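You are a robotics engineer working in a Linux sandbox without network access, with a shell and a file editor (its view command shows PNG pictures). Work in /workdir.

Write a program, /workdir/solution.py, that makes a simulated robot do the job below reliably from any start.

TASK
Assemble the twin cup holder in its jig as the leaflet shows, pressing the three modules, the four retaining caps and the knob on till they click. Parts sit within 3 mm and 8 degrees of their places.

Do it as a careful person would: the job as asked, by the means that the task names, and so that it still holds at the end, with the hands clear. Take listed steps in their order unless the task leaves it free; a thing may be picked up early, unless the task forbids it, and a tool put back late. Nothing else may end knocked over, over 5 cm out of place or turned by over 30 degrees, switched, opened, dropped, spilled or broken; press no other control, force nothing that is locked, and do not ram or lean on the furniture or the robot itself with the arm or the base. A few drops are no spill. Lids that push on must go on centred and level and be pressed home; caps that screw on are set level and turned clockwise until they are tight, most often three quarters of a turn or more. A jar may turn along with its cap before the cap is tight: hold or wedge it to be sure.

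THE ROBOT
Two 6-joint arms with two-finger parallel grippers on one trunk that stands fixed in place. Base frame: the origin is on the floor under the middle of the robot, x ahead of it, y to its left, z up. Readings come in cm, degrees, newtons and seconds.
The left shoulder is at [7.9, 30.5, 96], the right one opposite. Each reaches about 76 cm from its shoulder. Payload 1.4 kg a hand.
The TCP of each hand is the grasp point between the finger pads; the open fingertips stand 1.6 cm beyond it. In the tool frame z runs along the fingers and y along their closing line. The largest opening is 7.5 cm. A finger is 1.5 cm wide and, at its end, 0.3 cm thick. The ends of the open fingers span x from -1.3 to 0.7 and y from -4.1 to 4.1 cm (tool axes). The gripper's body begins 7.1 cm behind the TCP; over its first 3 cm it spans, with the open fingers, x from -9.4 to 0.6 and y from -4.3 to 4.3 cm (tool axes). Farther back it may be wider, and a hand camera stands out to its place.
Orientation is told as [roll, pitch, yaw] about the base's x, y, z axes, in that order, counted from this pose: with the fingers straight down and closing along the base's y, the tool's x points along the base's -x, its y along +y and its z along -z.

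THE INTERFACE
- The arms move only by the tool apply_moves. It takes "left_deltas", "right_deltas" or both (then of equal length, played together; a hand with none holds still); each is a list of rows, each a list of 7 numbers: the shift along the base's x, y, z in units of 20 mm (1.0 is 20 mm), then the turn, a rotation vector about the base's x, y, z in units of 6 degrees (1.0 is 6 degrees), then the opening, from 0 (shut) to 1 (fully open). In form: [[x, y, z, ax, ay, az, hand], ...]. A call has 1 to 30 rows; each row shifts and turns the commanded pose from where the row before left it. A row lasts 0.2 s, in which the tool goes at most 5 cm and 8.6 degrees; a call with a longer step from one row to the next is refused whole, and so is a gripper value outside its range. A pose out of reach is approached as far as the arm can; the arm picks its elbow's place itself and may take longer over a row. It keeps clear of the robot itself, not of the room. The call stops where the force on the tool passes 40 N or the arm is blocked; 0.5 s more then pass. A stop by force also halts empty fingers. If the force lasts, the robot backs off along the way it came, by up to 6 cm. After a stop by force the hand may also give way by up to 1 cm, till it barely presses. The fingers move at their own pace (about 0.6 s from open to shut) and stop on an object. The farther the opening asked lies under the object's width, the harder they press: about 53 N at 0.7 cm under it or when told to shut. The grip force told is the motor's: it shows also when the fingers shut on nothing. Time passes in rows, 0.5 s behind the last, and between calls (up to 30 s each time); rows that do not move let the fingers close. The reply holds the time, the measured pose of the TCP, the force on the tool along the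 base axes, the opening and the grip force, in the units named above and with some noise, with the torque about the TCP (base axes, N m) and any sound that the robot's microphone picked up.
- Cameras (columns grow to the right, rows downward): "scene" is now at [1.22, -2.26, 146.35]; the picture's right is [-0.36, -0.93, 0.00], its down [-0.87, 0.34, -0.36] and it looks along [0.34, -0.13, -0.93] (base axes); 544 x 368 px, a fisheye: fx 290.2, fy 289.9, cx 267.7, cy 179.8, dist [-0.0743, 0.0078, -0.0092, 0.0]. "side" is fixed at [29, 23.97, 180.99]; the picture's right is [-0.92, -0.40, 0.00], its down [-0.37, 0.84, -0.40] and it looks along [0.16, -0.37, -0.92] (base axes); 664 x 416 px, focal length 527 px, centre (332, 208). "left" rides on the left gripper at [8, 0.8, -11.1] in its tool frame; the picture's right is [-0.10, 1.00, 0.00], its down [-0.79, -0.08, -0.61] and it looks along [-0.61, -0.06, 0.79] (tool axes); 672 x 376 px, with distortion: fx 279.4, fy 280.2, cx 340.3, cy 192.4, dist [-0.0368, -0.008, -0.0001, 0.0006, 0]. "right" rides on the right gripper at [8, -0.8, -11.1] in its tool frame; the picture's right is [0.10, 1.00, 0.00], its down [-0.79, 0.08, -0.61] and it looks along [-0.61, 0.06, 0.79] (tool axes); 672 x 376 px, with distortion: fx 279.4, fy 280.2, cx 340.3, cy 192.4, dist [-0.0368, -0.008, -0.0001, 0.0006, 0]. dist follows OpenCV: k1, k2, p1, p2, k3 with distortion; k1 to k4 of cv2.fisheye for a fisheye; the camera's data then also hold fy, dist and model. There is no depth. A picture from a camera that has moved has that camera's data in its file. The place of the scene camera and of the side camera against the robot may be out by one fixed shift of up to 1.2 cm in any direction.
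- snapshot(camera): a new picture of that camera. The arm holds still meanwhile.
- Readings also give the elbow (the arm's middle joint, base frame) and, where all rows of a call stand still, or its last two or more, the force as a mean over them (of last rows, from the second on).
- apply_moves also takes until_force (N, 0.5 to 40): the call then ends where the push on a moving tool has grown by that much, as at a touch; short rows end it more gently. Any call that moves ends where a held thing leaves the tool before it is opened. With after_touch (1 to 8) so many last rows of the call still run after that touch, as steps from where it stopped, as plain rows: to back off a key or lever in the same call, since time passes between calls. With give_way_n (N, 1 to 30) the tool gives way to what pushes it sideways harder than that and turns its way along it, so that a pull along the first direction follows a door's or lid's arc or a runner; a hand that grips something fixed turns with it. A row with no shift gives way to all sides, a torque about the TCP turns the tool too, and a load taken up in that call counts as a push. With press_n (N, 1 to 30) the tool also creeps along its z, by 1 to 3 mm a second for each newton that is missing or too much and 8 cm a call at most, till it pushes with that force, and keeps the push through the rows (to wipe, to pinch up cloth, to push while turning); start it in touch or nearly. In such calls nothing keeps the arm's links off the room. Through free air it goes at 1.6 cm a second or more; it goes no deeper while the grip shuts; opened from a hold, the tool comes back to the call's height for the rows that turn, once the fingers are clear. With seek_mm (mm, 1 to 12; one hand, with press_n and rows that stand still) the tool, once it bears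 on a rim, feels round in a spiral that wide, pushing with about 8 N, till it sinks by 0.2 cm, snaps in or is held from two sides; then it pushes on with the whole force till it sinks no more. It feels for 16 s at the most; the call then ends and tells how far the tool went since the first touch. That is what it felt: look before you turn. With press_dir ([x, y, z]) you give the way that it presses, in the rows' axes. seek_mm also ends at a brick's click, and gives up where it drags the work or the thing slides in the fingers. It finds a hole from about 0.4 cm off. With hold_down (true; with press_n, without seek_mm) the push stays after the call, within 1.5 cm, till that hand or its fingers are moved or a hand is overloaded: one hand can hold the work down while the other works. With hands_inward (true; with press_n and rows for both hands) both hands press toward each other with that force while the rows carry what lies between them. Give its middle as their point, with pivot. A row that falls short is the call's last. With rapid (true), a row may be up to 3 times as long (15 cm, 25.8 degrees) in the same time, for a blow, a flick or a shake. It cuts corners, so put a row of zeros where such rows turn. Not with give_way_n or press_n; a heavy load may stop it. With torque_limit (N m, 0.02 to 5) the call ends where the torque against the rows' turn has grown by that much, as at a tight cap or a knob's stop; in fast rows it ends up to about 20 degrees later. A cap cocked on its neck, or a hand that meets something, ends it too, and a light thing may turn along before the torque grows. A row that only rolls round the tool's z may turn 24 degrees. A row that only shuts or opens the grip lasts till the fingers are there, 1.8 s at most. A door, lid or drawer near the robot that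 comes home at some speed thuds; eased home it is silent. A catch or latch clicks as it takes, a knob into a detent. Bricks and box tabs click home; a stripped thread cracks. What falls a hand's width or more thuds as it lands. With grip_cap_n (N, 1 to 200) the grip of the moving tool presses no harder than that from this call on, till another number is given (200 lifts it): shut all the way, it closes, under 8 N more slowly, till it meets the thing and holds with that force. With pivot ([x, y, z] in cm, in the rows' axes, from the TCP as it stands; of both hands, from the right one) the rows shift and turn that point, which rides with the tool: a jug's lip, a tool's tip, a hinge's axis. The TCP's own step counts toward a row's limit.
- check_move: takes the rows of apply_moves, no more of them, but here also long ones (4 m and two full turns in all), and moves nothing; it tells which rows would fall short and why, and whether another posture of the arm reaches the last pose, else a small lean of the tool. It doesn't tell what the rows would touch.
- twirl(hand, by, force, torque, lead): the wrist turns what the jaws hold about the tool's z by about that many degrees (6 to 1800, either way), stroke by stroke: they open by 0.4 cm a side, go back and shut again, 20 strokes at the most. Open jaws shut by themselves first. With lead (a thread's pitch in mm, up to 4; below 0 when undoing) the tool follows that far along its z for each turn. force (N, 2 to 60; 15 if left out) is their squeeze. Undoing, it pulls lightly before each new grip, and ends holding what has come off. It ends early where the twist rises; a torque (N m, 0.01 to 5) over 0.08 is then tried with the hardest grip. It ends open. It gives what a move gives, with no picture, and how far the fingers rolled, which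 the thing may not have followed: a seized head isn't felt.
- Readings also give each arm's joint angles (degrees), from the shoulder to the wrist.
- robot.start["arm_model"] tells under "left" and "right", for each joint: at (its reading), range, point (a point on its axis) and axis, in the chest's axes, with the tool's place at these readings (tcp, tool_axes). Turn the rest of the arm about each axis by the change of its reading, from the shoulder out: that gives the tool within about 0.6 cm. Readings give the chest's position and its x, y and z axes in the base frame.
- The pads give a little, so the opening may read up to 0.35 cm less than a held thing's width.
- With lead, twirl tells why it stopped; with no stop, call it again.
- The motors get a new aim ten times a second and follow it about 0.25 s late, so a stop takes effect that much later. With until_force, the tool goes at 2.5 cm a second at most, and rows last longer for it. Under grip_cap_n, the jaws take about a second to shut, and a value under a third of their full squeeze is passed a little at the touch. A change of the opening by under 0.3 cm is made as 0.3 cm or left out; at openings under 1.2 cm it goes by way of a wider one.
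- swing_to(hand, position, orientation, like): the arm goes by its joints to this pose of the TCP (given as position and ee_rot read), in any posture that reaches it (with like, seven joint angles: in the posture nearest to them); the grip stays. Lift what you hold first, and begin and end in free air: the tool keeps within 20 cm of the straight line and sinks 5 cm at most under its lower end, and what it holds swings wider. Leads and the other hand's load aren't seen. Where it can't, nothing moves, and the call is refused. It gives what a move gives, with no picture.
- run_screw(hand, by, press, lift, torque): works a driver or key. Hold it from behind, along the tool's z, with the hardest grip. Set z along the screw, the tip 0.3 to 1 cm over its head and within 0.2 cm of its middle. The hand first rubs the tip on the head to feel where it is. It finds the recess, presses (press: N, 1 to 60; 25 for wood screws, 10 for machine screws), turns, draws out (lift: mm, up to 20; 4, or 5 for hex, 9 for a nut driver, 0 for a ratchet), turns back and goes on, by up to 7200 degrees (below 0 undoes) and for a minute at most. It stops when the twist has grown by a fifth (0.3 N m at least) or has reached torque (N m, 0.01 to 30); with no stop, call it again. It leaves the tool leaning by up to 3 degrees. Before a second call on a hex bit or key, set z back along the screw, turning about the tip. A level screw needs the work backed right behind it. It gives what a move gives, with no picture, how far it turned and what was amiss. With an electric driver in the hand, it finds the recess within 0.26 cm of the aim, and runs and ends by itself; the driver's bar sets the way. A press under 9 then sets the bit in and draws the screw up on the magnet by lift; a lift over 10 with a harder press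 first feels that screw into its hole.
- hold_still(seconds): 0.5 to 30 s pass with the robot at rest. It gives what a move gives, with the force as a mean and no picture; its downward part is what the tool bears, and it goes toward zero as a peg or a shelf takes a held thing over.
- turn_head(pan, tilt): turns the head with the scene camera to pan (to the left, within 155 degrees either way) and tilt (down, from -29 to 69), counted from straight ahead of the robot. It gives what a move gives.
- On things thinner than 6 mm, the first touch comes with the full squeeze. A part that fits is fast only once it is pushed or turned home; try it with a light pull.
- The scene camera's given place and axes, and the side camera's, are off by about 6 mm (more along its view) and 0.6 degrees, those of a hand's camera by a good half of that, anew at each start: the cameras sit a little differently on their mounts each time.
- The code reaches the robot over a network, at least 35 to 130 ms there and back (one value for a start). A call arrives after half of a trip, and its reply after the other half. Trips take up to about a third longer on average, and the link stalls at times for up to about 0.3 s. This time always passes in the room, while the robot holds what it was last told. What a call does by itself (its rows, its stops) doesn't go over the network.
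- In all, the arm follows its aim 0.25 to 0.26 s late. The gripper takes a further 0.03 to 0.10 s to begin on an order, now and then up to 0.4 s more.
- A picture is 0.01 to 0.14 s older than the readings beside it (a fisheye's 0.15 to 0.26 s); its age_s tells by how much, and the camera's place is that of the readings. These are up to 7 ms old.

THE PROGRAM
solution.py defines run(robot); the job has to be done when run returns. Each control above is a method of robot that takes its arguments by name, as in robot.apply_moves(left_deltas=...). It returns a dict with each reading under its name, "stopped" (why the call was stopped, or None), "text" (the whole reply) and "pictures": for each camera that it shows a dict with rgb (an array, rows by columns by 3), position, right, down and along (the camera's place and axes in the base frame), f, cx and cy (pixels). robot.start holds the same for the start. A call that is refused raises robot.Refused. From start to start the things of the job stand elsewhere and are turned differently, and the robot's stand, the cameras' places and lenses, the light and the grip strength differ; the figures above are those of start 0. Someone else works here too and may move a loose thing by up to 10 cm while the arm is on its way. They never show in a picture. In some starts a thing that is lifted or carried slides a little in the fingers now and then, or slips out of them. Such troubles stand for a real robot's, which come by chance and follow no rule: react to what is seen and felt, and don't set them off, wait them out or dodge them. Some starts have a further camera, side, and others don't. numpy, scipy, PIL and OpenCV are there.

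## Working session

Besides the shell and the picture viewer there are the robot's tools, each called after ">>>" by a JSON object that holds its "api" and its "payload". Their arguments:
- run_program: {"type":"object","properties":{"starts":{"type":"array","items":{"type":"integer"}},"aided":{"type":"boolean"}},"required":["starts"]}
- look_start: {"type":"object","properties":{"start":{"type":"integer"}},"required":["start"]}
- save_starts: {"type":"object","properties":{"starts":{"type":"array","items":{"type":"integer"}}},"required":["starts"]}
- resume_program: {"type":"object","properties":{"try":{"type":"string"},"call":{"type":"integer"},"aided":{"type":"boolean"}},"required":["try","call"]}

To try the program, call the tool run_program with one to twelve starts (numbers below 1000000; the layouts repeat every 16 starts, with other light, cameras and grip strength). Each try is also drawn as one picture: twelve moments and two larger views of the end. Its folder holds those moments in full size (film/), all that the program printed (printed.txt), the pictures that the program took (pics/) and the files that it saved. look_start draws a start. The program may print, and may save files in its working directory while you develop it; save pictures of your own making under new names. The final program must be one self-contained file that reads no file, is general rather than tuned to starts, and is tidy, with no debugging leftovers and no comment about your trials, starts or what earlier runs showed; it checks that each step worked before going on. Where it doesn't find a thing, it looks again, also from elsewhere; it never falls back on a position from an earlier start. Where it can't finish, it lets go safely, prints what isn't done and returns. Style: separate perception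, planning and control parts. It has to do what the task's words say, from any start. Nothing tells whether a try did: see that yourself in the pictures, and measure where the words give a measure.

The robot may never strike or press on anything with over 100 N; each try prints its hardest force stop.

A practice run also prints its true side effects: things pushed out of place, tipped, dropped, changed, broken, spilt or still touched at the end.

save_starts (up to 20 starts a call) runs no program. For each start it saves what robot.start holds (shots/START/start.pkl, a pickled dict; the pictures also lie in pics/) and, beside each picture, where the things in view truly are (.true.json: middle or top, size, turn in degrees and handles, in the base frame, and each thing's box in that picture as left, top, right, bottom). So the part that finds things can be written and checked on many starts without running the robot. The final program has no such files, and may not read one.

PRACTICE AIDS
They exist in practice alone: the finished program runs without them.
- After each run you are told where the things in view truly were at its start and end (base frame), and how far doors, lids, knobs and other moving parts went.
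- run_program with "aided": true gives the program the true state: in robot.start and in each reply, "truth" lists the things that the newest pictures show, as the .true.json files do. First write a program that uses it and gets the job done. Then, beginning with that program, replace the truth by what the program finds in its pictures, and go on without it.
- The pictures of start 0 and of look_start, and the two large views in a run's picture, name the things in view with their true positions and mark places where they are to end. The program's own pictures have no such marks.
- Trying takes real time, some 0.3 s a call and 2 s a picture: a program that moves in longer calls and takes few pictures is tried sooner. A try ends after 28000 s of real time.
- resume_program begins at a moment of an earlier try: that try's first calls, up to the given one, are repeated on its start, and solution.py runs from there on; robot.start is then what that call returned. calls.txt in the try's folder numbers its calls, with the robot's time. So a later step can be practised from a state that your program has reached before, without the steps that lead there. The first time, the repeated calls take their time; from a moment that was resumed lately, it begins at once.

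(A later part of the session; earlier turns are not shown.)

```bash
cd /workdir/dev; cat src/62_grasps.py src/64_paths.py src/70_arm.py
```

```text
# ======================================================================================
# Planning: grasps and regrasps
# ======================================================================================

ANGLE_STEP = 5.0
OPENING_MARGIN, RELEASE_MARGIN = 1.2, 0.7
MOVE_COST = 5.0


class Grasps:
    """Tool poses in a part's frame: each of its grips, from either side, at every angle about the closing line."""

    def __init__(self, kind):
        angles = np.arange(0, 360, ANGLE_STEP)
        poses = []
        for grip, side in itertools.product(kind.grips, (1, -1)):
            ahead = unit(np.cross(side * grip.axis, -Z_AXIS))
            frame = np.array([ahead, side * grip.axis, np.cross(ahead, side * grip.axis)]).T
            poses.append(pose(frame @ rot(1, angles), grip.point) @ shift(*-PAD))
        self.poses = np.concatenate(poses)
        self.widths, self.costs = (np.repeat(values, 2 * len(angles)) for values in
                                   zip(*((grip.width, grip.cost) for grip in kind.grips)))
        if kind.flat:
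            self.poses[:, 2, 3] += 0.06 - finger_points(self.poses, self.widths)[..., 2].min(1)
        free = kind.shape.distance(finger_points(self.poses, self.widths + 0.4)).min(1)
        self.costs = self.costs + NEVER * (free < -0.03)

    @staticmethod
    def turned(values, steps):
        """For each grasp, the value of the grasp that lies so many angle steps on."""
        by_angle = values.reshape(*values.shape[:-1], -1, round(360 / ANGLE_STEP))
        return np.roll(by_angle, -steps, -1).reshape(values.shape)


GRASPS = {kind: Grasps(kind) for kind in KINDS.values()}


@dataclass
class Move:
    """One pick and place: the tool's pose in the part's frame, and the pose that the part is brought to."""
    hand: str
    grasp: np.ndarray
    width: float
    goal: np.ndarray
    cost: float
    place: int = None       # the index of the place in the housing; None for a stop on the table
    release: float = 0.0    # how far above its place it has to be let go


def lean_of(tools):
    return np.arccos(np.clip(-tools[..., 2, 2], -1, 1)) / DEG


class Router:
    """Finds the cheapest way for a part into the housing, with stops on the table to take it anew."""

    TILTS = (0, 1, -1, 2, -2)       # angle steps by which a part may lean when it is set down

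    def __init__(self, kind, space, ground, housing):
        self.kind, self.space, self.ground, self.housing = kind, space, Area(ground), housing
        self.grasps = GRASPS[kind]

    def _rate(self, poses, grasps, widths, costs, extra):
        """Costs by part pose, hand and grasp, and for each the best of the part's like turns."""
        turns = self.kind.symmetries
        total = np.full((len(poses), len(HANDS), len(grasps), len(turns)), NEVER, np.float32)
        ups = np.einsum("sj,kji->ski", poses[:, 2, :3], turns[:, :3, :3])
        level = np.abs(ups @ grasps[:, :3, 1].T) < 0.4
        s, k, g = np.nonzero(level & (ups @ grasps[:, :3, 2].T < -0.4) & (costs < NEVER))
        tools = (poses[:, None] @ turns)[s, k] @ grasps[g]
        for h, hand in enumerate(HANDS):
            openings = None if widths is None else widths[g]
            total[s, h, g, k] = self.space.cost(hand, tools, openings) + costs[g] + extra(tools)
        return total.min(-1), total.argmin(-1)

    def _on_table(self, poses, grasps, widths, costs, alone=False):
        def extra(tools):
            lowest = carry(tools, FINGER_CLOUD[:10] * (1, 0, 1))[..., 2].min(-1)
            return (lean_of(tools) / 60) ** 2 + NEVER * (alone & (lowest < TABLE_Z - 0.06))
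        return self._rate(poses, grasps, None if alone else widths + OPENING_MARGIN, costs, extra)

    def _fitting(self, places, grasps, widths, costs):
        """The best cost of fitting the part by hand and grasp, and the goal, place and release height for it."""
        heights = np.arange(0, self.kind.spare + 0.01, 0.5)
        options = list(itertools.product(places, heights))
        poses = np.array([self.housing @ lifted(self.kind.places[place], height) for place, height in options])

        def extra(tools):
            return (np.abs(lean_of(tools) - 12) / 16) ** 2 + (np.maximum(tools[:, 2, 0] * 10, 0) / 4) ** 2

        cost, turns = self._rate(poses, grasps, widths + RELEASE_MARGIN, costs, extra)
        cost += np.array([0.6 * height for _, height in options])[:, None, None]
        best = cost.argmin(0)

        def move(h, g, grasp, total):
            place, height = options[best[h, g]]
            goal = self.housing @ self.kind.places[place] @ self.kind.symmetries[turns[best[h, g], h, g]]
            return Move(HANDS[h], grasp, widths[g], goal @ inverse(grasp @ inverse(grasps[g])), total, place, height)
        return cost.min(0), move

    def _stops(self, rests, most=7):
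        """Poses at which the part can be set down, on a few free spots well within reach."""
        kind, relief = self.kind, self.space.relief
        grid = np.stack(np.meshgrid(np.arange(30, 66, 1.5), np.arange(-55, 40, 1.5), [0.0]), -1).reshape(-1, 3)
        reach = np.min([norm(grid[:, :2] - BASE[hand][:2], axis=1) for hand in HANDS], axis=0)
        width = np.ptp(kind.shape.vertices[:, 1]) / 2 if kind.shape.radius > 3 else kind.shape.radius
        rings = np.c_[np.vstack([circle(r, step=15) for r in np.arange(0.5, width + 2.0)]), np.zeros(
            24 * len(np.arange(0.5, width + 2.0)))]
        free = relief.height(grid[:, None] + rings, Relief.WIDE).max(1) < TABLE_Z + 0.1
        grid, reach = (values[free & (self.ground.beyond(grid) < 1.0 - width)] for values in (grid, reach))
        spots = []
        merit = -np.abs(reach - 40) / 3 - np.abs(grid[:, 1] - self.housing[1, 3]) / 15
        while len(spots) < most and len(grid):
            apart = np.min([norm(grid - spot, axis=1) for spot in spots], axis=0) if spots else 0
            spots.append(grid[np.argmax(merit + np.minimum(apart, 12))])
        poses = [kind.lying(rest, kind.yaws(rest, 15.0), spot) for rest in rests for spot in spots]
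        poses = np.concatenate(poses) if poses else np.zeros((0, 4, 4))
        points = carry(poses, kind.shape.skin[::7])
        fits = (relief.height(points, Relief.WIDE).max(1) < TABLE_Z + 0.1) & (self.ground.beyond(points).max(1) < 1.5)
        return poses[fits]

    def _via_stops(self, start, fitting):
        """Stops on the table, and by stop, hand and grasp the cost of going on by way of it."""
        grasps, kind = self.grasps, self.kind
        rest = int(np.argmin([start[2, :3] @ down for down in kind.downs]))
        sideways = [k for k, down in enumerate(kind.downs) if not down[2]][:1] * bool(kind.downs[rest][2] > 0)
        stops = self._stops({0, rest, *sideways})
        taking, turns = self._on_table(stops, grasps.poses, grasps.widths, grasps.costs, alone=True)
        tilts = self.TILTS if len(kind.downs) > 1 else self.TILTS[:1]
        setting = np.array([Grasps.turned(taking, tilt) + 0.4 * tilt ** 2 for tilt in tilts])
        tilt, setting = np.array(tilts)[setting.argmin(0)], setting.min(0)
        onward = fitting
        for _ in range(4):
            via = MOVE_COST + setting + (taking + onward).min((1, 2), keepdims=True, initial=NEVER)
            onward = np.minimum(fitting, via.min(0, initial=NEVER))

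        def move(h, g, grasp, total):
            s = via[:, h, g].argmin()
            like = Grasps.turned(np.arange(len(grasps.poses)), tilt[s, h, g])[g]
            tool = stops[s] @ kind.symmetries[turns[s, h, like]] @ grasps.poses[like]
            goal = tool @ inverse(grasp)
            goal = lifted(goal, TABLE_Z - carry(goal, kind.shape.vertices)[:, 2].min())
            return Move(HANDS[h], grasp, grasps.widths[g], goal, total)
        return via.min(0, initial=NEVER), move

    def direct_costs(self, start, places):
        """For each place the cost of bringing the part there in one move."""
        grasps = self.grasps
        taking = self._on_table(start[None], grasps.poses, grasps.widths, grasps.costs)[0][0]
        usable = grasps.costs + NEVER * (taking.min(0) >= NEVER)
        return [(taking + self._fitting([place], grasps.poses, grasps.widths, usable)[0]).min() for place in places]

    def first_move(self, start, places):
        """The first move of the best way from a pose to one of the places."""
        grasps = self.grasps
        taking, turns = (values[0] for values in self._on_table(start[None], grasps.poses, grasps.widths, grasps.costs))
        ways = [self._fitting(places, grasps.poses, grasps.widths, grasps.costs)]
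        if (taking + ways[0][0]).min() > taking.min() + ways[0][0].min() + MOVE_COST:
            ways.append(self._via_stops(start, ways[0][0]))
        onward, move = min(ways, key=lambda way: (taking + way[0]).min())
        h, g = np.unravel_index((taking + onward).argmin(), taking.shape)
        return move(h, g, self.kind.symmetries[turns[h, g]] @ grasps.poses[g], (taking + onward)[h, g])


# ======================================================================================
# Planning: paths
# ======================================================================================

def straight(start, end, spacing=1.0):
    """Poses along a straight way, without its start."""
    step = gap(end, start)
    count = int(max(norm(step[:3]), norm(step[3:]) / 3) / spacing) + 1
    return np.array([nudge(start, step * k / count) for k in range(1, count + 1)])


def transit(space, hand, start, end, opening, load=np.zeros((0, 3))):
    """Joint waypoints between two tool poses: up, across at the least safe height, and down.

    The load is a cloud of points in the tool frame.
    """
    calibration = space.calibrations[hand]
    cloud = np.vstack([finger_points(np.eye(4), opening), load])

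    def upward(tool, height):
        return calibration.readings(np.array([tool, *straight(tool, lifted(tool, max(height - tool[2, 3], 0)), 2.0)]))

    def risks(q):
        tools = calibration.rough_tools(q)
        points = np.concatenate([carry(tools, cloud), space.body_points(hand, tools, q)], -2)
        return space.relief.clearance(points, Relief.WIDE), space.air[hand].beyond(points).max(-1)

    azimuths = [calibration.readings(tool)[0] for tool in (start, end)]
    stops = [[]] + [[np.r_[azimuth, 10, 100, 70, 0, 0]] for azimuth in (np.mean(azimuths), *azimuths)]
    ways = []
    for height, via in itertools.product(min(start[2, 3], end[2, 3]) + np.arange(0, 22, 2.0), stops):
        up, down = upward(start, height), upward(end, height)[::-1]
        corners = [up[-1], *via, down[0]]
        across = np.concatenate([np.linspace(a, b, int(np.abs(b - a).max() / 1.5) + 3)
                                 for a, b in zip(corners, corners[1:])])
        free, outside = risks(across)
        span = norm(np.ptp(calibration.rough_tools(across)[:, :3, 3], axis=0))
        shortfall = (max(0.0, min(2.2, 0.5 + span / 4) - free.min())
                     + max(0.0, outside.max() - max(2.5, outside[0] + 1, outside[-1] + 1)))
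        ways.append((shortfall, [*up[1:], *via, *down]))
        if not shortfall:
            break
    return min(ways, key=lambda way: way[0])[1]


# ======================================================================================
# Control: one arm
# ======================================================================================

class Halted(Exception):
    """A move was stopped before its end."""


class Arm:
    """Moves one arm by its joints, aiming past each target by what the joint's friction holds back."""

    def __init__(self, robot, hand):
        self.robot, self.hand = robot, hand
        self.grip, self.trend = MAX_OPENING, np.zeros(6)
        self.friction = np.array([0.37, 1.6, 1.0, 0.85, 0.7, 0.75])
        self.droop, self.lessons = np.array([0.0, -0.3, 0.0, -0.12, 0.0, 0.05]), np.zeros(6)
        self.reply = self.q = self.width = self.aim = None
        self.clicks, self.random = 0, np.random.default_rng(0)
        self._read(robot.start)
        mount = fit_camera_mount(Picture(robot.start["pictures"][hand]), camera_mount(hand), self.width)
        self.calibration = Calibration(hand, mount)

    @property
    def tool(self):
        return self.calibration.tool(self.q, self.trend)

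    def _read(self, reply):
        """Takes the joint angles from a reply, refined by the finer figures of the tool's pose."""
        side, angles = SIDE[self.hand], reply[self.hand + "_joint angles"]
        q = np.array([-side * angles[0], angles[1], angles[3], angles[4], side * (angles[5] - 90), side * angles[6]])
        rotation = Rotation.from_euler("xyz", reply[self.hand + "_ee_rot"], degrees=True).as_matrix() @ FINGERS_DOWN
        points, axes, _, tool = joint_axes(self.hand, q)
        scale = np.repeat([3.0, 1.0], 3)
        slopes = np.c_[np.cross(axes, tool[:3, 3] - points) * DEG, axes] * scale
        error = gap(pose(rotation, reply[self.hand + "_position"]), tool) * scale
        q = q + np.linalg.solve(slopes @ slopes.T + np.eye(6), slopes @ error)
        if self.q is not None:
            self.trend = np.clip(self.trend + np.where(np.abs(q - self.q) > 0.1, (q - self.q) / 0.2, 0), -1, 1)
        self.reply, self.q, self.width = reply, q, reply[self.hand + "_width"]

    def take_over(self):
        """Sets the robot's commanded pose to where the arm is, so that it is known from here on."""
        self.aim = self.q + self.droop
        tool = forward(self.hand, self.aim)
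        angles = Rotation.from_matrix(tool[:3, :3] @ FINGERS_DOWN).as_euler("xyz", degrees=True)
        self._read(self.robot.swing_to(hand=self.hand, position=tool[:3, 3].tolist(), orientation=angles.tolist(),
                                       like=list(self.reply[self.hand + "_joint angles"])))

    def send(self, aims, **options):
        """Commands the joint aims, one a row."""
        rows = []
        for aim in aims:
            step = gap(forward(self.hand, aim), forward(self.hand, self.aim))
            count = int(max(norm(step[:3]) / 4.9, norm(step[3:]) / 8.5)) + 1
            rows += [[*(step / count / np.repeat([2, 6], 3)).tolist(), self.grip / MAX_OPENING]] * count
            self.aim = aim
        for first in range(0, len(rows), 30):
            self._read(self.robot.apply_moves(**{self.hand + "_deltas": rows[first:first + 30]}, **options))
            self.clicks += "click" in self.reply["text"]
            for line in self.reply["text"].split("\n")[21:]: log('  TEXT', line)  #dbg
            if self.reply["stopped"]:
                reason = self.reply["stopped"]
                self.take_over()
                raise Halted(reason)

    def aims_for(self, targets):
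        """The aims that draw the joints through the targets; a joint at rest is left in balance."""
        here, aims = self.q, []
        drag = np.zeros(6)
        for target in targets:
            moving = np.abs(target - here) > 0.02
            drag = np.where(moving, np.sign(target - here), drag)
            here = np.where(moving, target, here)
            aims.append(here + self.droop + drag * self.friction)
        return aims

    def follow(self, targets, rest=1, free=False):
        """Runs through the joint targets, one a row, and rests for some rows. In free air it learns the friction."""
        start, aims = self.q, self.aims_for(targets)
        self.send(aims + aims[-1:] * rest)
        if free and rest:
            lead = self.aim - targets[-1] - self.droop
            path = np.array([start, *targets])
            run = np.sign(lead) * (targets[-1] - path)
            clear = (run.max(0) > 1.0) & (run.min(0) > -0.02) & (np.abs(lead) > 0.1)
            rate = clear * np.maximum(1 / (4 + self.lessons), 0.06)
            short = np.clip(targets[-1] - self.q, -0.6, 0.6)
            self.friction, self.droop = self.friction + rate * short * np.sign(lead), self.droop + rate * short
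            self.lessons += clear

    def glide(self, waypoints, rest=1, pace=1.0, free=False):
        """Moves smoothly through the joint waypoints."""
        path = np.array([self.q, *waypoints])
        tools = forward(self.hand, path)
        steps = gap(tools[1:], tools[:-1])
        rows = np.max([norm(steps[:, :3], axis=1) / 4, norm(steps[:, 3:], axis=1) / 7,
                       np.abs(np.diff(path, axis=0)).max(1) / 7], axis=0) / pace
        marks = np.r_[0, np.cumsum(rows + 1e-6)]
        count = int(marks[-1] + min(2.0, 2 * marks[-1])) + 1
        speed = np.minimum(np.minimum(np.arange(1, count + 1), np.arange(count, 0, -1)), 3)
        places = np.cumsum(speed) / speed.sum() * marks[-1]
        self.follow(np.stack([np.interp(places, marks, joint) for joint in path.T], 1), rest, free)

    def readings_for(self, tools):
        """The joint readings along a way of tool poses, with the play that the way takes up."""
        rough = self.calibration.readings(tools, self.trend)
        trend = np.clip(self.trend + (rough - self.calibration.readings(self.tool, self.trend)) / 0.2, -1, 1)
        return self.calibration.readings(tools, trend)

    def slide(self, tool, pace=0.3, free=False):
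        """Moves the tool straight to a pose."""
        self.glide(self.readings_for(straight(self.tool, tool)), 1, pace, free)

    def wrist_step(self, point, offset, yaw=0.0):
        """The step of shoulder and wrist that shifts a point on the tool and turns it about the vertical."""
        points, axes, _, tool = joint_axes(self.hand, self.q + self.calibration.values[9:15])
        slopes = np.c_[np.cross(axes, carry(tool, point) - points) * DEG, axes[:, 2]]
        step = np.zeros(6)
        step[[1, 3, 4, 5]] = np.linalg.solve(slopes[[1, 3, 4, 5]].T, np.r_[offset, yaw])
        return step

    def trim(self, held, goal, tolerance=0.1, tries=8):
        """Brings a frame that rides on the tool to a pose, with the joints that move most finely."""
        extra = np.zeros(6)
        for _ in range(tries):
            error = gap(goal, self.tool @ held)
            if norm(error[:3]) > 1.0 or norm(error[3:5]) > 1.8:
                self.slide(goal @ inverse(held), 0.15)
                continue
            if np.abs(error[:3] * (1, 1, 0.4)).max() < tolerance and abs(error[5]) < 0.7:
                return True
            step = self.wrist_step(held[:3, 3], error[:3], error[5])
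            step *= np.abs(step) > np.array([0, 1.6, 0, 1.2, 1.6, 0]) * tolerance + (0, 0, 0, 0, 0, 0.4)
            start = self.q
            self.send([self.aims_for([start + step])[0] + extra * (extra * step > 0)] * 2)
            log('    trim', step[[1, 3, 4, 5]], self.q - start)  #dbg
            stuck = (step != 0) & (np.abs(self.q - start) < 0.05)
            extra = np.where(stuck, extra * (extra * step > 0) + 0.15 * np.sign(step), 0)
        return False

    def arc(self, tool, point, height):
        """The pose that a tool pose becomes when the shoulder alone raises a point on it by a height."""
        points, axes, _, _ = joint_axes(self.hand, self.calibration.readings(tool) + self.calibration.values[9:15])
        centre = points[1] + self.calibration.values[:3]
        angle = height / np.cross(axes[1], carry(tool, point) - centre)[2] / DEG
        return shift(*centre) @ pose(turn(axes[1] * angle)) @ shift(*-centre) @ tool

    def lower(self, point, depth, force=0.0):
        """Lowers a point on the tool with the shoulder alone, while friction holds the other joints."""
        step = self.wrist_step(point, -depth * Z_AXIS) * np.eye(6)[1]
        shares = np.linspace(0, 1, int(abs(depth) / 0.3) + 3)[1:]
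        self.push([self.q + step * share for share in shares], np.outer(shares ** 3, -force * Z_AXIS), point)

    def push(self, targets, forces, point, rest=1):
        """Runs through the joint targets while a point on the tool puts the forces (N) on what it touches."""
        aims = [aim + torques_for(self.hand, q, force, carry(forward(self.hand, q), point)) / STIFFNESS
                for aim, q, force in zip(self.aims_for(targets), targets, forces)]
        self.send(aims + aims[-1:] * rest)

    def stir(self, point, radius, force, yaw=0.0):
        """Rubs a point on the tool round in a widening circle with the wrist, while it presses down."""
        angles = np.arange(1, 17) * 45.0 + self.random.uniform(0, 360)
        sizes = np.interp(np.arange(16), (0, 10, 14, 15), (0.4, 1, 1, 0))
        steps = [self.wrist_step(point, rot(2, angle) @ X_AXIS * radius * size, yaw * size * np.sin(0.6 * angle * DEG))
                 for angle, size in zip(angles, sizes)]
        targets = self.q + np.array(steps) * (0, 0, 0, 1, 1, 1) + np.outer(np.arange(1, 17), np.eye(6)[1]) * 0.025
        self.push(targets, [-force * Z_AXIS] * len(targets), point)

        self.grip = float(np.clip(opening, 0, MAX_OPENING))
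        self.send([self.aim])

    def relax(self):
        """Takes all push out of the arm, without moving it."""
        self.send([self.q + self.droop])

    def look(self):
        """A picture from the hand's camera, placed by the calibration."""
        picture = Picture(self.robot.snapshot(camera=self.hand)["pictures"][self.hand])
        self.place(picture)
        picture.cover_hand(self.tool, self.width)
        return picture

    def place(self, picture):
        picture.pose = self.tool @ self.calibration.camera()
```

```bash
cd /workdir/dev; cat src/80_fit.py xh.py exp_pick.py build.py dbg.py rec.py o.sh vf.py
```

```text
# ======================================================================================
# Control: fitting a held part
# ======================================================================================

DOWN = -Z_AXIS


class Fitter:
    """Brings a held part into its place. The arm is soft, so the housing's walls can guide the part."""

    TILT, INSET = 7.0, 0.25

    def __init__(self, hold, move, watcher):
        self.hold, self.arm, self.kind, self.watcher = hold, hold.arm, hold.part.kind, watcher
        self.goal, self.release = move.goal, move.release
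        self.mouth = lifted(self.goal, self.kind.entry)

    def offset(self, point=(0, 0, 0)):
        """Where a point of the part is, in the part's axes, from where it is as the part enters."""
        return carry(inverse(self.mouth) @ self.hold.now, point) - point

    def hover(self, landing, point, height, tolerance):
        """Brings the part to where the shoulder alone will lower it to a pose."""
        held = self.hold.pose @ shift(*point)
        start = self.arm.arc(landing @ inverse(self.hold.pose), held[:3, 3], height) @ held
        return self.arm.trim(held, start, tolerance)

    def touch(self, point, depth, force=1.0):
        """Lowers the part till a point of it is so deep, or till it rests on something."""
        on_tool = carry(self.hold.pose, point)
        self.arm.lower(on_tool, self.offset(point)[2] + depth, force)
        if self.offset(point)[2] > 0.05 - depth / 2:
            self.arm.lower(on_tool, self.offset(point)[2] + depth, force + 1.2)

    def sink(self, force):
        """Pushes the part straight down to where it is let go."""
        arm, now = self.arm, self.hold.now
        end = lifted(self.goal, self.release - 0.1)
        tools = straight(now, end, 0.45) @ inverse(self.hold.pose)
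        arm.push(arm.readings_for(tools), [force * DOWN] * len(tools), self.hold.pose[:3, 3])

    def corner_first(self, signs):
        """Dips one corner of the tilted part into the pocket, slides it against the walls and rights it."""
        arm, way = self.arm, np.r_[signs, 0.0]
        body = self.kind.shape.prisms[0]
        corner = way * (body.vertices().max(0) - body.bevel / 2)

        def at(height, share, inset=0.0):
            return (self.mouth @ shift(*(corner - way * inset + height * Z_AXIS))
                    @ pose(turn(np.cross(Z_AXIS, way) * self.TILT * share)) @ shift(*-corner))

        self.hover(at(-0.1, 1, self.INSET), corner, 0.55, 0.12)
        log(' hover', self.offset(corner) * (*signs, 1))  #dbg
        self.touch(corner, 0.15)
        inside = -self.offset(corner)[:2] * signs
        log(' touch', self.offset(corner) * (*signs, 1))  #dbg
        if inside.min() < 0.03 or inside.max() > 0.55:
            return False
        point, push = carry(self.hold.pose, corner), self.mouth[:3, :3] @ unit(way)
        step = arm.wrist_step(point, self.mouth[:3, :2] @ (signs * (inside + 0.03)) + 0.1 * DOWN) * (0, 1, 0, 1, 1, 0)
        step[1] = max(step[1], 0.05)
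        arm.push([arm.q + step] * 4, np.outer((1.5, 1.5, 2, 3), DOWN) + np.outer((1, 2, 2.3, 2.3), push), point, 0)
        depth = self.offset(corner)[2]
        log(' bias', self.offset(corner) * (*signs, 1))  #dbg
        if (self.offset(corner)[:2] * signs).max() > 0.7:
            return False
        poses = [at(depth - lower, share) for lower, share in zip((0.03, 0.08, 0.15, 0.25, 0.4), (0.8, 0.6, 0.4, 0.2, 0))]
        arm.push(arm.readings_for(np.array(poses) @ inverse(self.hold.pose)),
                 3 * DOWN + np.outer((2.3, 2.3, 2, 1.5, 0.5), push), point, 0)
        log(' right', self.offset())  #dbg
        self.sink(3.0)
        log(' sunk', self.offset())  #dbg
        return self.offset()[2] < -0.6

    def level(self, tolerance, deep, yaw=0.0):
        """Lowers the level part, and stirs it if it comes to rest too high."""
        origin = np.zeros(3)
        self.hover(self.mouth, origin, 0.35, tolerance)
        log(' hover', self.offset())  #dbg
        self.touch(origin, deep + 0.1)
        log(' touch', self.offset())  #dbg
        for radius in (0.15, 0.25):
            if self.offset()[2] > -deep:
                self.arm.stir(self.hold.pose[:3, 3], radius, 1.5, yaw)
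                log(' stir', self.offset())  #dbg
        return self.offset()[2] < -deep

    def press(self, forces=(10, 18, 26, 33)):
        """Presses the held part down, harder and harder, till it clicks."""
        arm, before = self.arm, self.arm.clicks
        last = 3.0
        for force in forces:
            start = arm.q if last == 3.0 else start
            step = arm.wrist_step(self.hold.pose[:3, 3], 0.1 * DOWN) * np.eye(6)[1]
            arm.push([start + step] * 3, np.outer(np.linspace(last, force, 4)[1:], DOWN), self.hold.pose[:3, 3], 1)
            last = force
            log(' press', force, self.offset(), arm.reply[arm.hand + '_wrist_force'], arm.clicks - before)  #dbg
            if arm.clicks > before:
                break
        arm.push([start] * 3, np.outer((0.6, 0.3, 0.0), last * DOWN), self.hold.pose[:3, 3], 0)
        arm.relax()
        return arm.clicks > before


# ---- experiment harness (development only)
import time,pickle,traceback,os,rec
START=int(os.getcwd().split('start')[-1].split('_')[0]) if 'start' in os.getcwd() else 0
def kind_of(n):
    for k in ('knob','mat','ring','finger','bezel','charger','lamp','dimmer','cap'):
        if k in n: return 'grip finger' if k=='finger' else k
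def startup(robot,hands=HANDS,views=4):
    arms={h:Arm(robot,h) for h in HANDS}; first={}
    for h,a in arms.items():
        p=Picture(robot.start['pictures'][h]); a.place(p); p.cover_hand(a.tool,a.width)
        F=search_outline(p,HOUSING,(25,-55),(80,40),HOUSING_TOP+np.array([-2,0,2]),np.arange(-110,-69,4),.3)
        f=max((fit_housing(p,w,1.5) for v,w in F[:2]),key=lambda f:f.support); first[h]=(p,f)
    H=pickle.load(open('/workdir/dev/lay.pkl','rb'))[START%16][0].copy(); H[2,3]=HOUSING_TOP
    for h,a in arms.items():
        p,f=first[h]
        if f.support>.7:
            for k in range(2): a.calibration.views=[]; a.calibration.learn(a.q,a.trend,p,f,H)
        a.calibration.local=np.eye(4); a.take_over(); a.grip=3.; a.glide([a.calibration.readings(PARK[h])])
    robot.note('H',H=H); world=World(H); W=Watcher(world)
    for h in hands:
        a=arms[h]; az=-SIDE[h]*22
        for yaw,lean,x,y,z in [(0,15,0,0,11),(65,10,-6,0,8),(-20,35,5,3,8),(-70,10,0,-2,8),(10,-10,0,-3,9)][:views]:
            a.calibration.local=np.eye(4); a.glide([a.calibration.readings(pose(attitude(az+yaw,lean),carry(H,[x,y,z])))],free=True); W.anchor(a,a.look(),doubt=1.)
        a.calibration.local=np.eye(4); a.glide([a.calibration.readings(pose(attitude(0,15),(44,20*SIDE[h],96))),a.calibration.readings(PARK[h])])
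    for k,c,yaw,size in pickle.load(open('/workdir/dev/lay.pkl','rb'))[START%16][1]:
        K=KINDS[kind_of(k)]; world.add(Part(K,K.lying(1 if K.name in('dimmer','lamp','charger') else 0,yaw,c)))
    return arms,world,W
def space_of(arms,world,part=None):
    return Space(Relief(world.bodies(part)),np.vstack([world.ground,world.housing[:2,3]+circle(20,step=30)]),{h:a.calibration for h,a in arms.items()})
def travel(arms,world,a,T,hold=None,opening=None):
    load=np.zeros((0,3)) if hold is None else carry(hold.pose,hold.part.kind.shape.skin[::5])
    if opening is not None: a.grip=opening
    a.calibration.local=np.eye(4)
    a.glide(transit(space_of(arms,world,hold and hold.part),a.hand,a.tool,T,max(a.width,a.grip),load),free=True)
def on_floor(K,w):
    rest=int(np.argmin([w[2,:3]@d for d in K.downs])); R=w[:3,:3]@K.rests[rest][:3,:3].T
    if not K.folds and abs(w[2,2])<.5:
        v=w[:3,2]; u=K.rests[len(K.rests)-1][:3,2]; return K.lying(len(K.rests)-1,(np.arctan2(v[1],v[0])-np.arctan2(u[1],u[0]))/DEG,carry(w,K.shape.centre))
    down=-w[2,:3]; axes=np.vstack([np.eye(3),-np.eye(3)]); d=axes[np.argmax(axes@down)]; v=w[:3,:3]@d; s=np.cross(v,-Z_AXIS)
    c=carry(w,K.shape.centre); R=turn(unit(s)*np.arcsin(min(1,norm(s)))/DEG)@w[:3,:3]; w=pose(R,c-R@K.shape.centre)
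    return lifted(w,TABLE_Z-carry(w,K.shape.vertices)[:,2].min())
def pick(arms,world,W,part,places,wide=True):
    K=part.kind
    for tries in range(3):
        t0=time.process_time(); m=Router(K,space_of(arms,world,part),world.ground,world.housing).first_move(part.pose,places)
        if m.cost>=NEVER: log('no plan'); return None,None
        a=arms[m.hand]; old=part.pose; log('plan',K.name,m.hand,'lean',round(lean_of(part.pose@m.grasp)),round(lean_of(m.goal@m.grasp)),'cost',float(m.cost),'place',m.place,m.release,'pad',carry(m.grasp,PAD),'cpu',time.process_time()-t0)
        for o in arms.values():
            if o is not a and norm(o.tool[:3,3]-PARK[o.hand][:3,3])>4: travel(arms,world,o,PARK[o.hand])
        T=part.pose@m.grasp; up=max(4.5,carry(part.pose,K.shape.vertices)[:,2].max()-TABLE_Z+3)
        travel(arms,world,a,lifted(T,up),opening=m.width+OPENING_MARGIN)
        s=W.on_table(a,part,wide and tries==0); part.pose=on_floor(K,most_like(K,s.fit.pose,old)); g=gap(part.pose,old)
        if norm(g[:3])<1.5 and norm(g[3:])<12: break
    T=part.pose@m.grasp; P=shift(*PAD)
    a.slide(lifted(T,1.8)); a.trim(P,lifted(T,1.8)@P,.2); a.slide(T,.15); log(' at',gap(T@P,a.tool@P))
    if K.flat: a.lower(PAD,max(a.tool[2,3]-T[2,3],0)+.1,.7); log(' low',gap(T@P,a.tool@P))
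    held=inverse(a.tool)@part.pose; nominal=inverse(m.grasp); R=held[:3,:3]
    a.set_grip(0); log(' grip',a.width,m.width,gap(T@P,a.tool@P))
    pinch=carry(inverse(held),PAD); ax=m.grasp[:3,1]; pinch=pinch-ax*((pinch-carry(m.grasp,PAD))@ax); s=np.cross(R@ax,Y_AXIS); R=turn(unit(s)*np.arcsin(norm(s))/DEG)@R
    hold=Hold(a,part,pose(R,PAD-R@pinch),a.width)
    a.slide(lifted(a.tool,4),.4); W.in_hand(hold,a.look(),1.5)
    return hold,m
def release(hold,up=4.5):
    a=hold.arm; a.relax(); hold.part.pose=hold.now; a.set_grip(hold.width+.1+RELEASE_MARGIN); a.slide(lifted(a.tool,up),.3)
def do_part(arms,world,W,part):
    K=part.kind; H=world.housing
    for n in range(4):
        hold,m=pick(arms,world,W,part,world.free_places(K),n==0)
        if hold is None: return
        a=hold.arm
        if m.place is not None: break
        T=m.goal@inverse(hold.pose); travel(arms,world,a,lifted(T,2.),hold); a.slide(T,.15); a.lower(hold.pose[:3,3],hold.now[2,3]-m.goal[2,3]+.1,.5); log(' set',gap(hold.now,m.goal)); release(hold); part.pose=on_floor(K,part.pose)
    travel(arms,world,a,lifted(m.goal,K.entry+.9)@inverse(hold.pose),hold); F=Fitter(hold,m,W)
    for attempt in range(4):
        W.over_housing(hold)
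        if K.name in('grip finger','lamp','dimmer','charger'): ok=F.corner_first(np.array([-1,(1,-1)[attempt%2]]))
        else: ok=F.level({'mat':.15,'ring':.08,'bezel':.06}.get(K.name,.06),{'mat':.6,'ring':.3,'bezel':.5}.get(K.name,.3),.5*(K.name=='bezel'))
        log('ATTEMPT',K.name,attempt,ok)
        if ok: break
        a.relax(); W.over_housing(hold); log(' seen',F.offset()); a.slide(lifted(m.goal,K.entry+.9)@inverse(hold.pose),.2)
    if K.flat and K.name!='ring' or K.name in('cap','knob'): F.sink(2.); log(' sunk',F.offset())
    if K.clicks and ok:
        a.relax(); W.over_housing(hold); log(' seen',F.offset())
        if m.release or K.name in ('lamp','dimmer'):
            a.set_grip(hold.width+.6); low=finger_points(a.tool,a.width)[:,2].min(); top=HOUSING_TOP+K.places[m.place][2,3]+K.shape.prisms[0].high
            a.slide(lifted(a.tool,max(0,top-.35-low)),.15); a.set_grip(0); log(' regrip',a.width); hold.pose=inverse(a.tool)@lifted(m.goal,.2)
        log('PRESS',F.press())
    release(hold); part.place=m.place; s,step=W.in_place(a,part,m.place); part.pose=nudge(m.goal,step)
def do_kinds(robot,names,hands=('right',)):
    robot=rec.Rec(robot); arms,world,W=startup(robot,hands); done=set()
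    for name in names:
        K=KINDS[name]; P=[p for p in world.parts if p.kind is K and p not in done]
        part=min(P,key=lambda p:min(abs(norm(p.middle[:2]-BASE[h][:2])-42) for h in hands)); done.add(part)
        try: do_part(arms,world,W,part)
        except Halted as e: log('HALTED',e); raise
exec(open('/workdir/dev/xh.py').read())
def run(robot):
    do_kinds(robot,{0:['dimmer','charger','ring','bezel','cap','knob'],10:['mat','mat','grip finger','grip finger','lamp','ring','cap']}[START%16])
import sys,glob,re
src=''.join(open(f).read() for f in sorted(glob.glob('/workdir/dev/src/*.py')))
src=src.replace("import itertools\n","import itertools\nimport sys; sys.path.insert(0,'/workdir/dev'); from dbg import log, dump  #dbg\n",1)
open('/workdir/dev/lib.py','w').write(src)
if len(sys.argv)>1:
    if sys.argv[1]=='final': src=''.join(l for l in src.splitlines(True) if '#dbg' not in l); extra=''
    elif sys.argv[1]=='debug': extra='\n'+open('/workdir/dev/exp_debug.py').read()
    else: extra='\n'+open(f'/workdir/dev/{sys.argv[1]}.py').read()
    open('/workdir/solution.py','w').write(src.rstrip('\n')+'\n'+extra)
import numpy as np, re
ROBOT=[None]; F=[None]
def fmt(x):
    if isinstance(x,(float,np.floating)): return f'{x:.2f}'
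    if isinstance(x,np.ndarray): return '['+' '.join(f'{v:.2f}' for v in x.ravel())+']'
    return str(x)
def log(*a):
    if ROBOT[0] is None: return
    if F[0] is None: F[0]=open('out.txt','a')
    print(f'{ROBOT[0].t:.0f}',re.sub(r'(?<![\d.])(-?)0\.',r'\1.',' '.join(map(fmt,a))),file=F[0],flush=True)
N=[0]
def dump(tag,p,*bodies):
    if ROBOT[0] is None: return ''
    ROBOT[0].note('fit',what=tag,pose=p.pose,covered=np.packbits(p.covered),bodies=list(bodies)); N[0]+=1
    return f'#{N[0]-1}'
"""Development wrapper: records every call and reply to log.pkl."""
import pickle, time, atexit
class Rec:
    def __init__(s, robot):
        s._r=robot; s.start=robot.start; s.Refused=robot.Refused; s.log=[('start',{},robot.start,0.0)]; s.t0=time.time()
        s.f=open('log.pkl','wb'); pickle.dump(s.log[0],s.f); s.n=0; s.t=0
        import dbg; dbg.ROBOT[0]=s
    def __getattr__(s,name):
        fn=getattr(s._r,name)
        def call(**kw):
            s.n+=1
            r=fn(**kw)
            q=dict(r); s.t=r.get('t',s.t)
            pickle.dump((name,kw,q,time.time()-s.t0),s.f); s.f.flush()
            return r
        return call
    def note(s,tag,**kw):
        pickle.dump(('note:'+tag,kw,{},time.time()-s.t0),s.f); s.f.flush()
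def load(path):
    out=[]
    with open(path+'/log.pkl','rb') as f:
        while True:
            try: out.append(pickle.load(f))
            except (EOFError,pickle.UnpicklingError): return out
#!/bin/bash
# o.sh RUN [exclude-pattern]
grep -v -E "    trim|TEXT (chest|head)|${2:-anchor}" /workdir/runs/$1/out.txt | tr -s ' ' | cut -c1-${3:-130}
"""python vf.py RUN idx,idx,... [half] [nomarks]: crops of the fits noted in a run"""
from dv import *
def fits(run):
    out=[]; last=None
    for n,kw,r,t in rec.load('/workdir/runs/'+run):
        if n=='snapshot': last=r['pictures'][kw['camera']]
        if n=='note:fit':
            p=Picture(last,kw['pose']); p.covered=np.unpackbits(kw['covered'])[:p.covered.size].reshape(p.covered.shape); out.append((kw,p))
    return out
def shape(n): return HOUSING if n=='H' else KINDS[n].shape
def view(kw,p,half=None,size=330,mk=True,text=''):
    B=[(shape(n),w) for n,w in kw['bodies']]; s,w=B[0]
    M=[marks(p,a,b,c,[x for x in B if x[0] is not a]) for (a,b),c in zip(B,[(255,0,255),(0,255,0),(0,255,255)]*3)] if mk else []
    return upright(p,carry(w,s.centre),half or s.radius*1.3+1,size,M,text+kw['what'],up=(0,0,1) if abs(unit(w[:3,3]-p.pose[:3,3])[2])<.97 else -p.pose[:3,1])
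if __name__=='__main__':
    ims=[]
    for spec in sys.argv[1].split('+'):
        run,idx=spec.split(':'); F=fits(run)
        for i in (range(len(F)) if idx=='all' else map(int,idx.split(','))): ims.append(view(*F[i],float(sys.argv[2]) if len(sys.argv)>2 and float(sys.argv[2]) else None,int(sys.argv[4]) if len(sys.argv)>4 else 330,len(sys.argv)<4 or sys.argv[3]=='1',f'{i} '))
    save(tiles(ims,min(len(ims),4 if len(ims)<13 else 6)))
```

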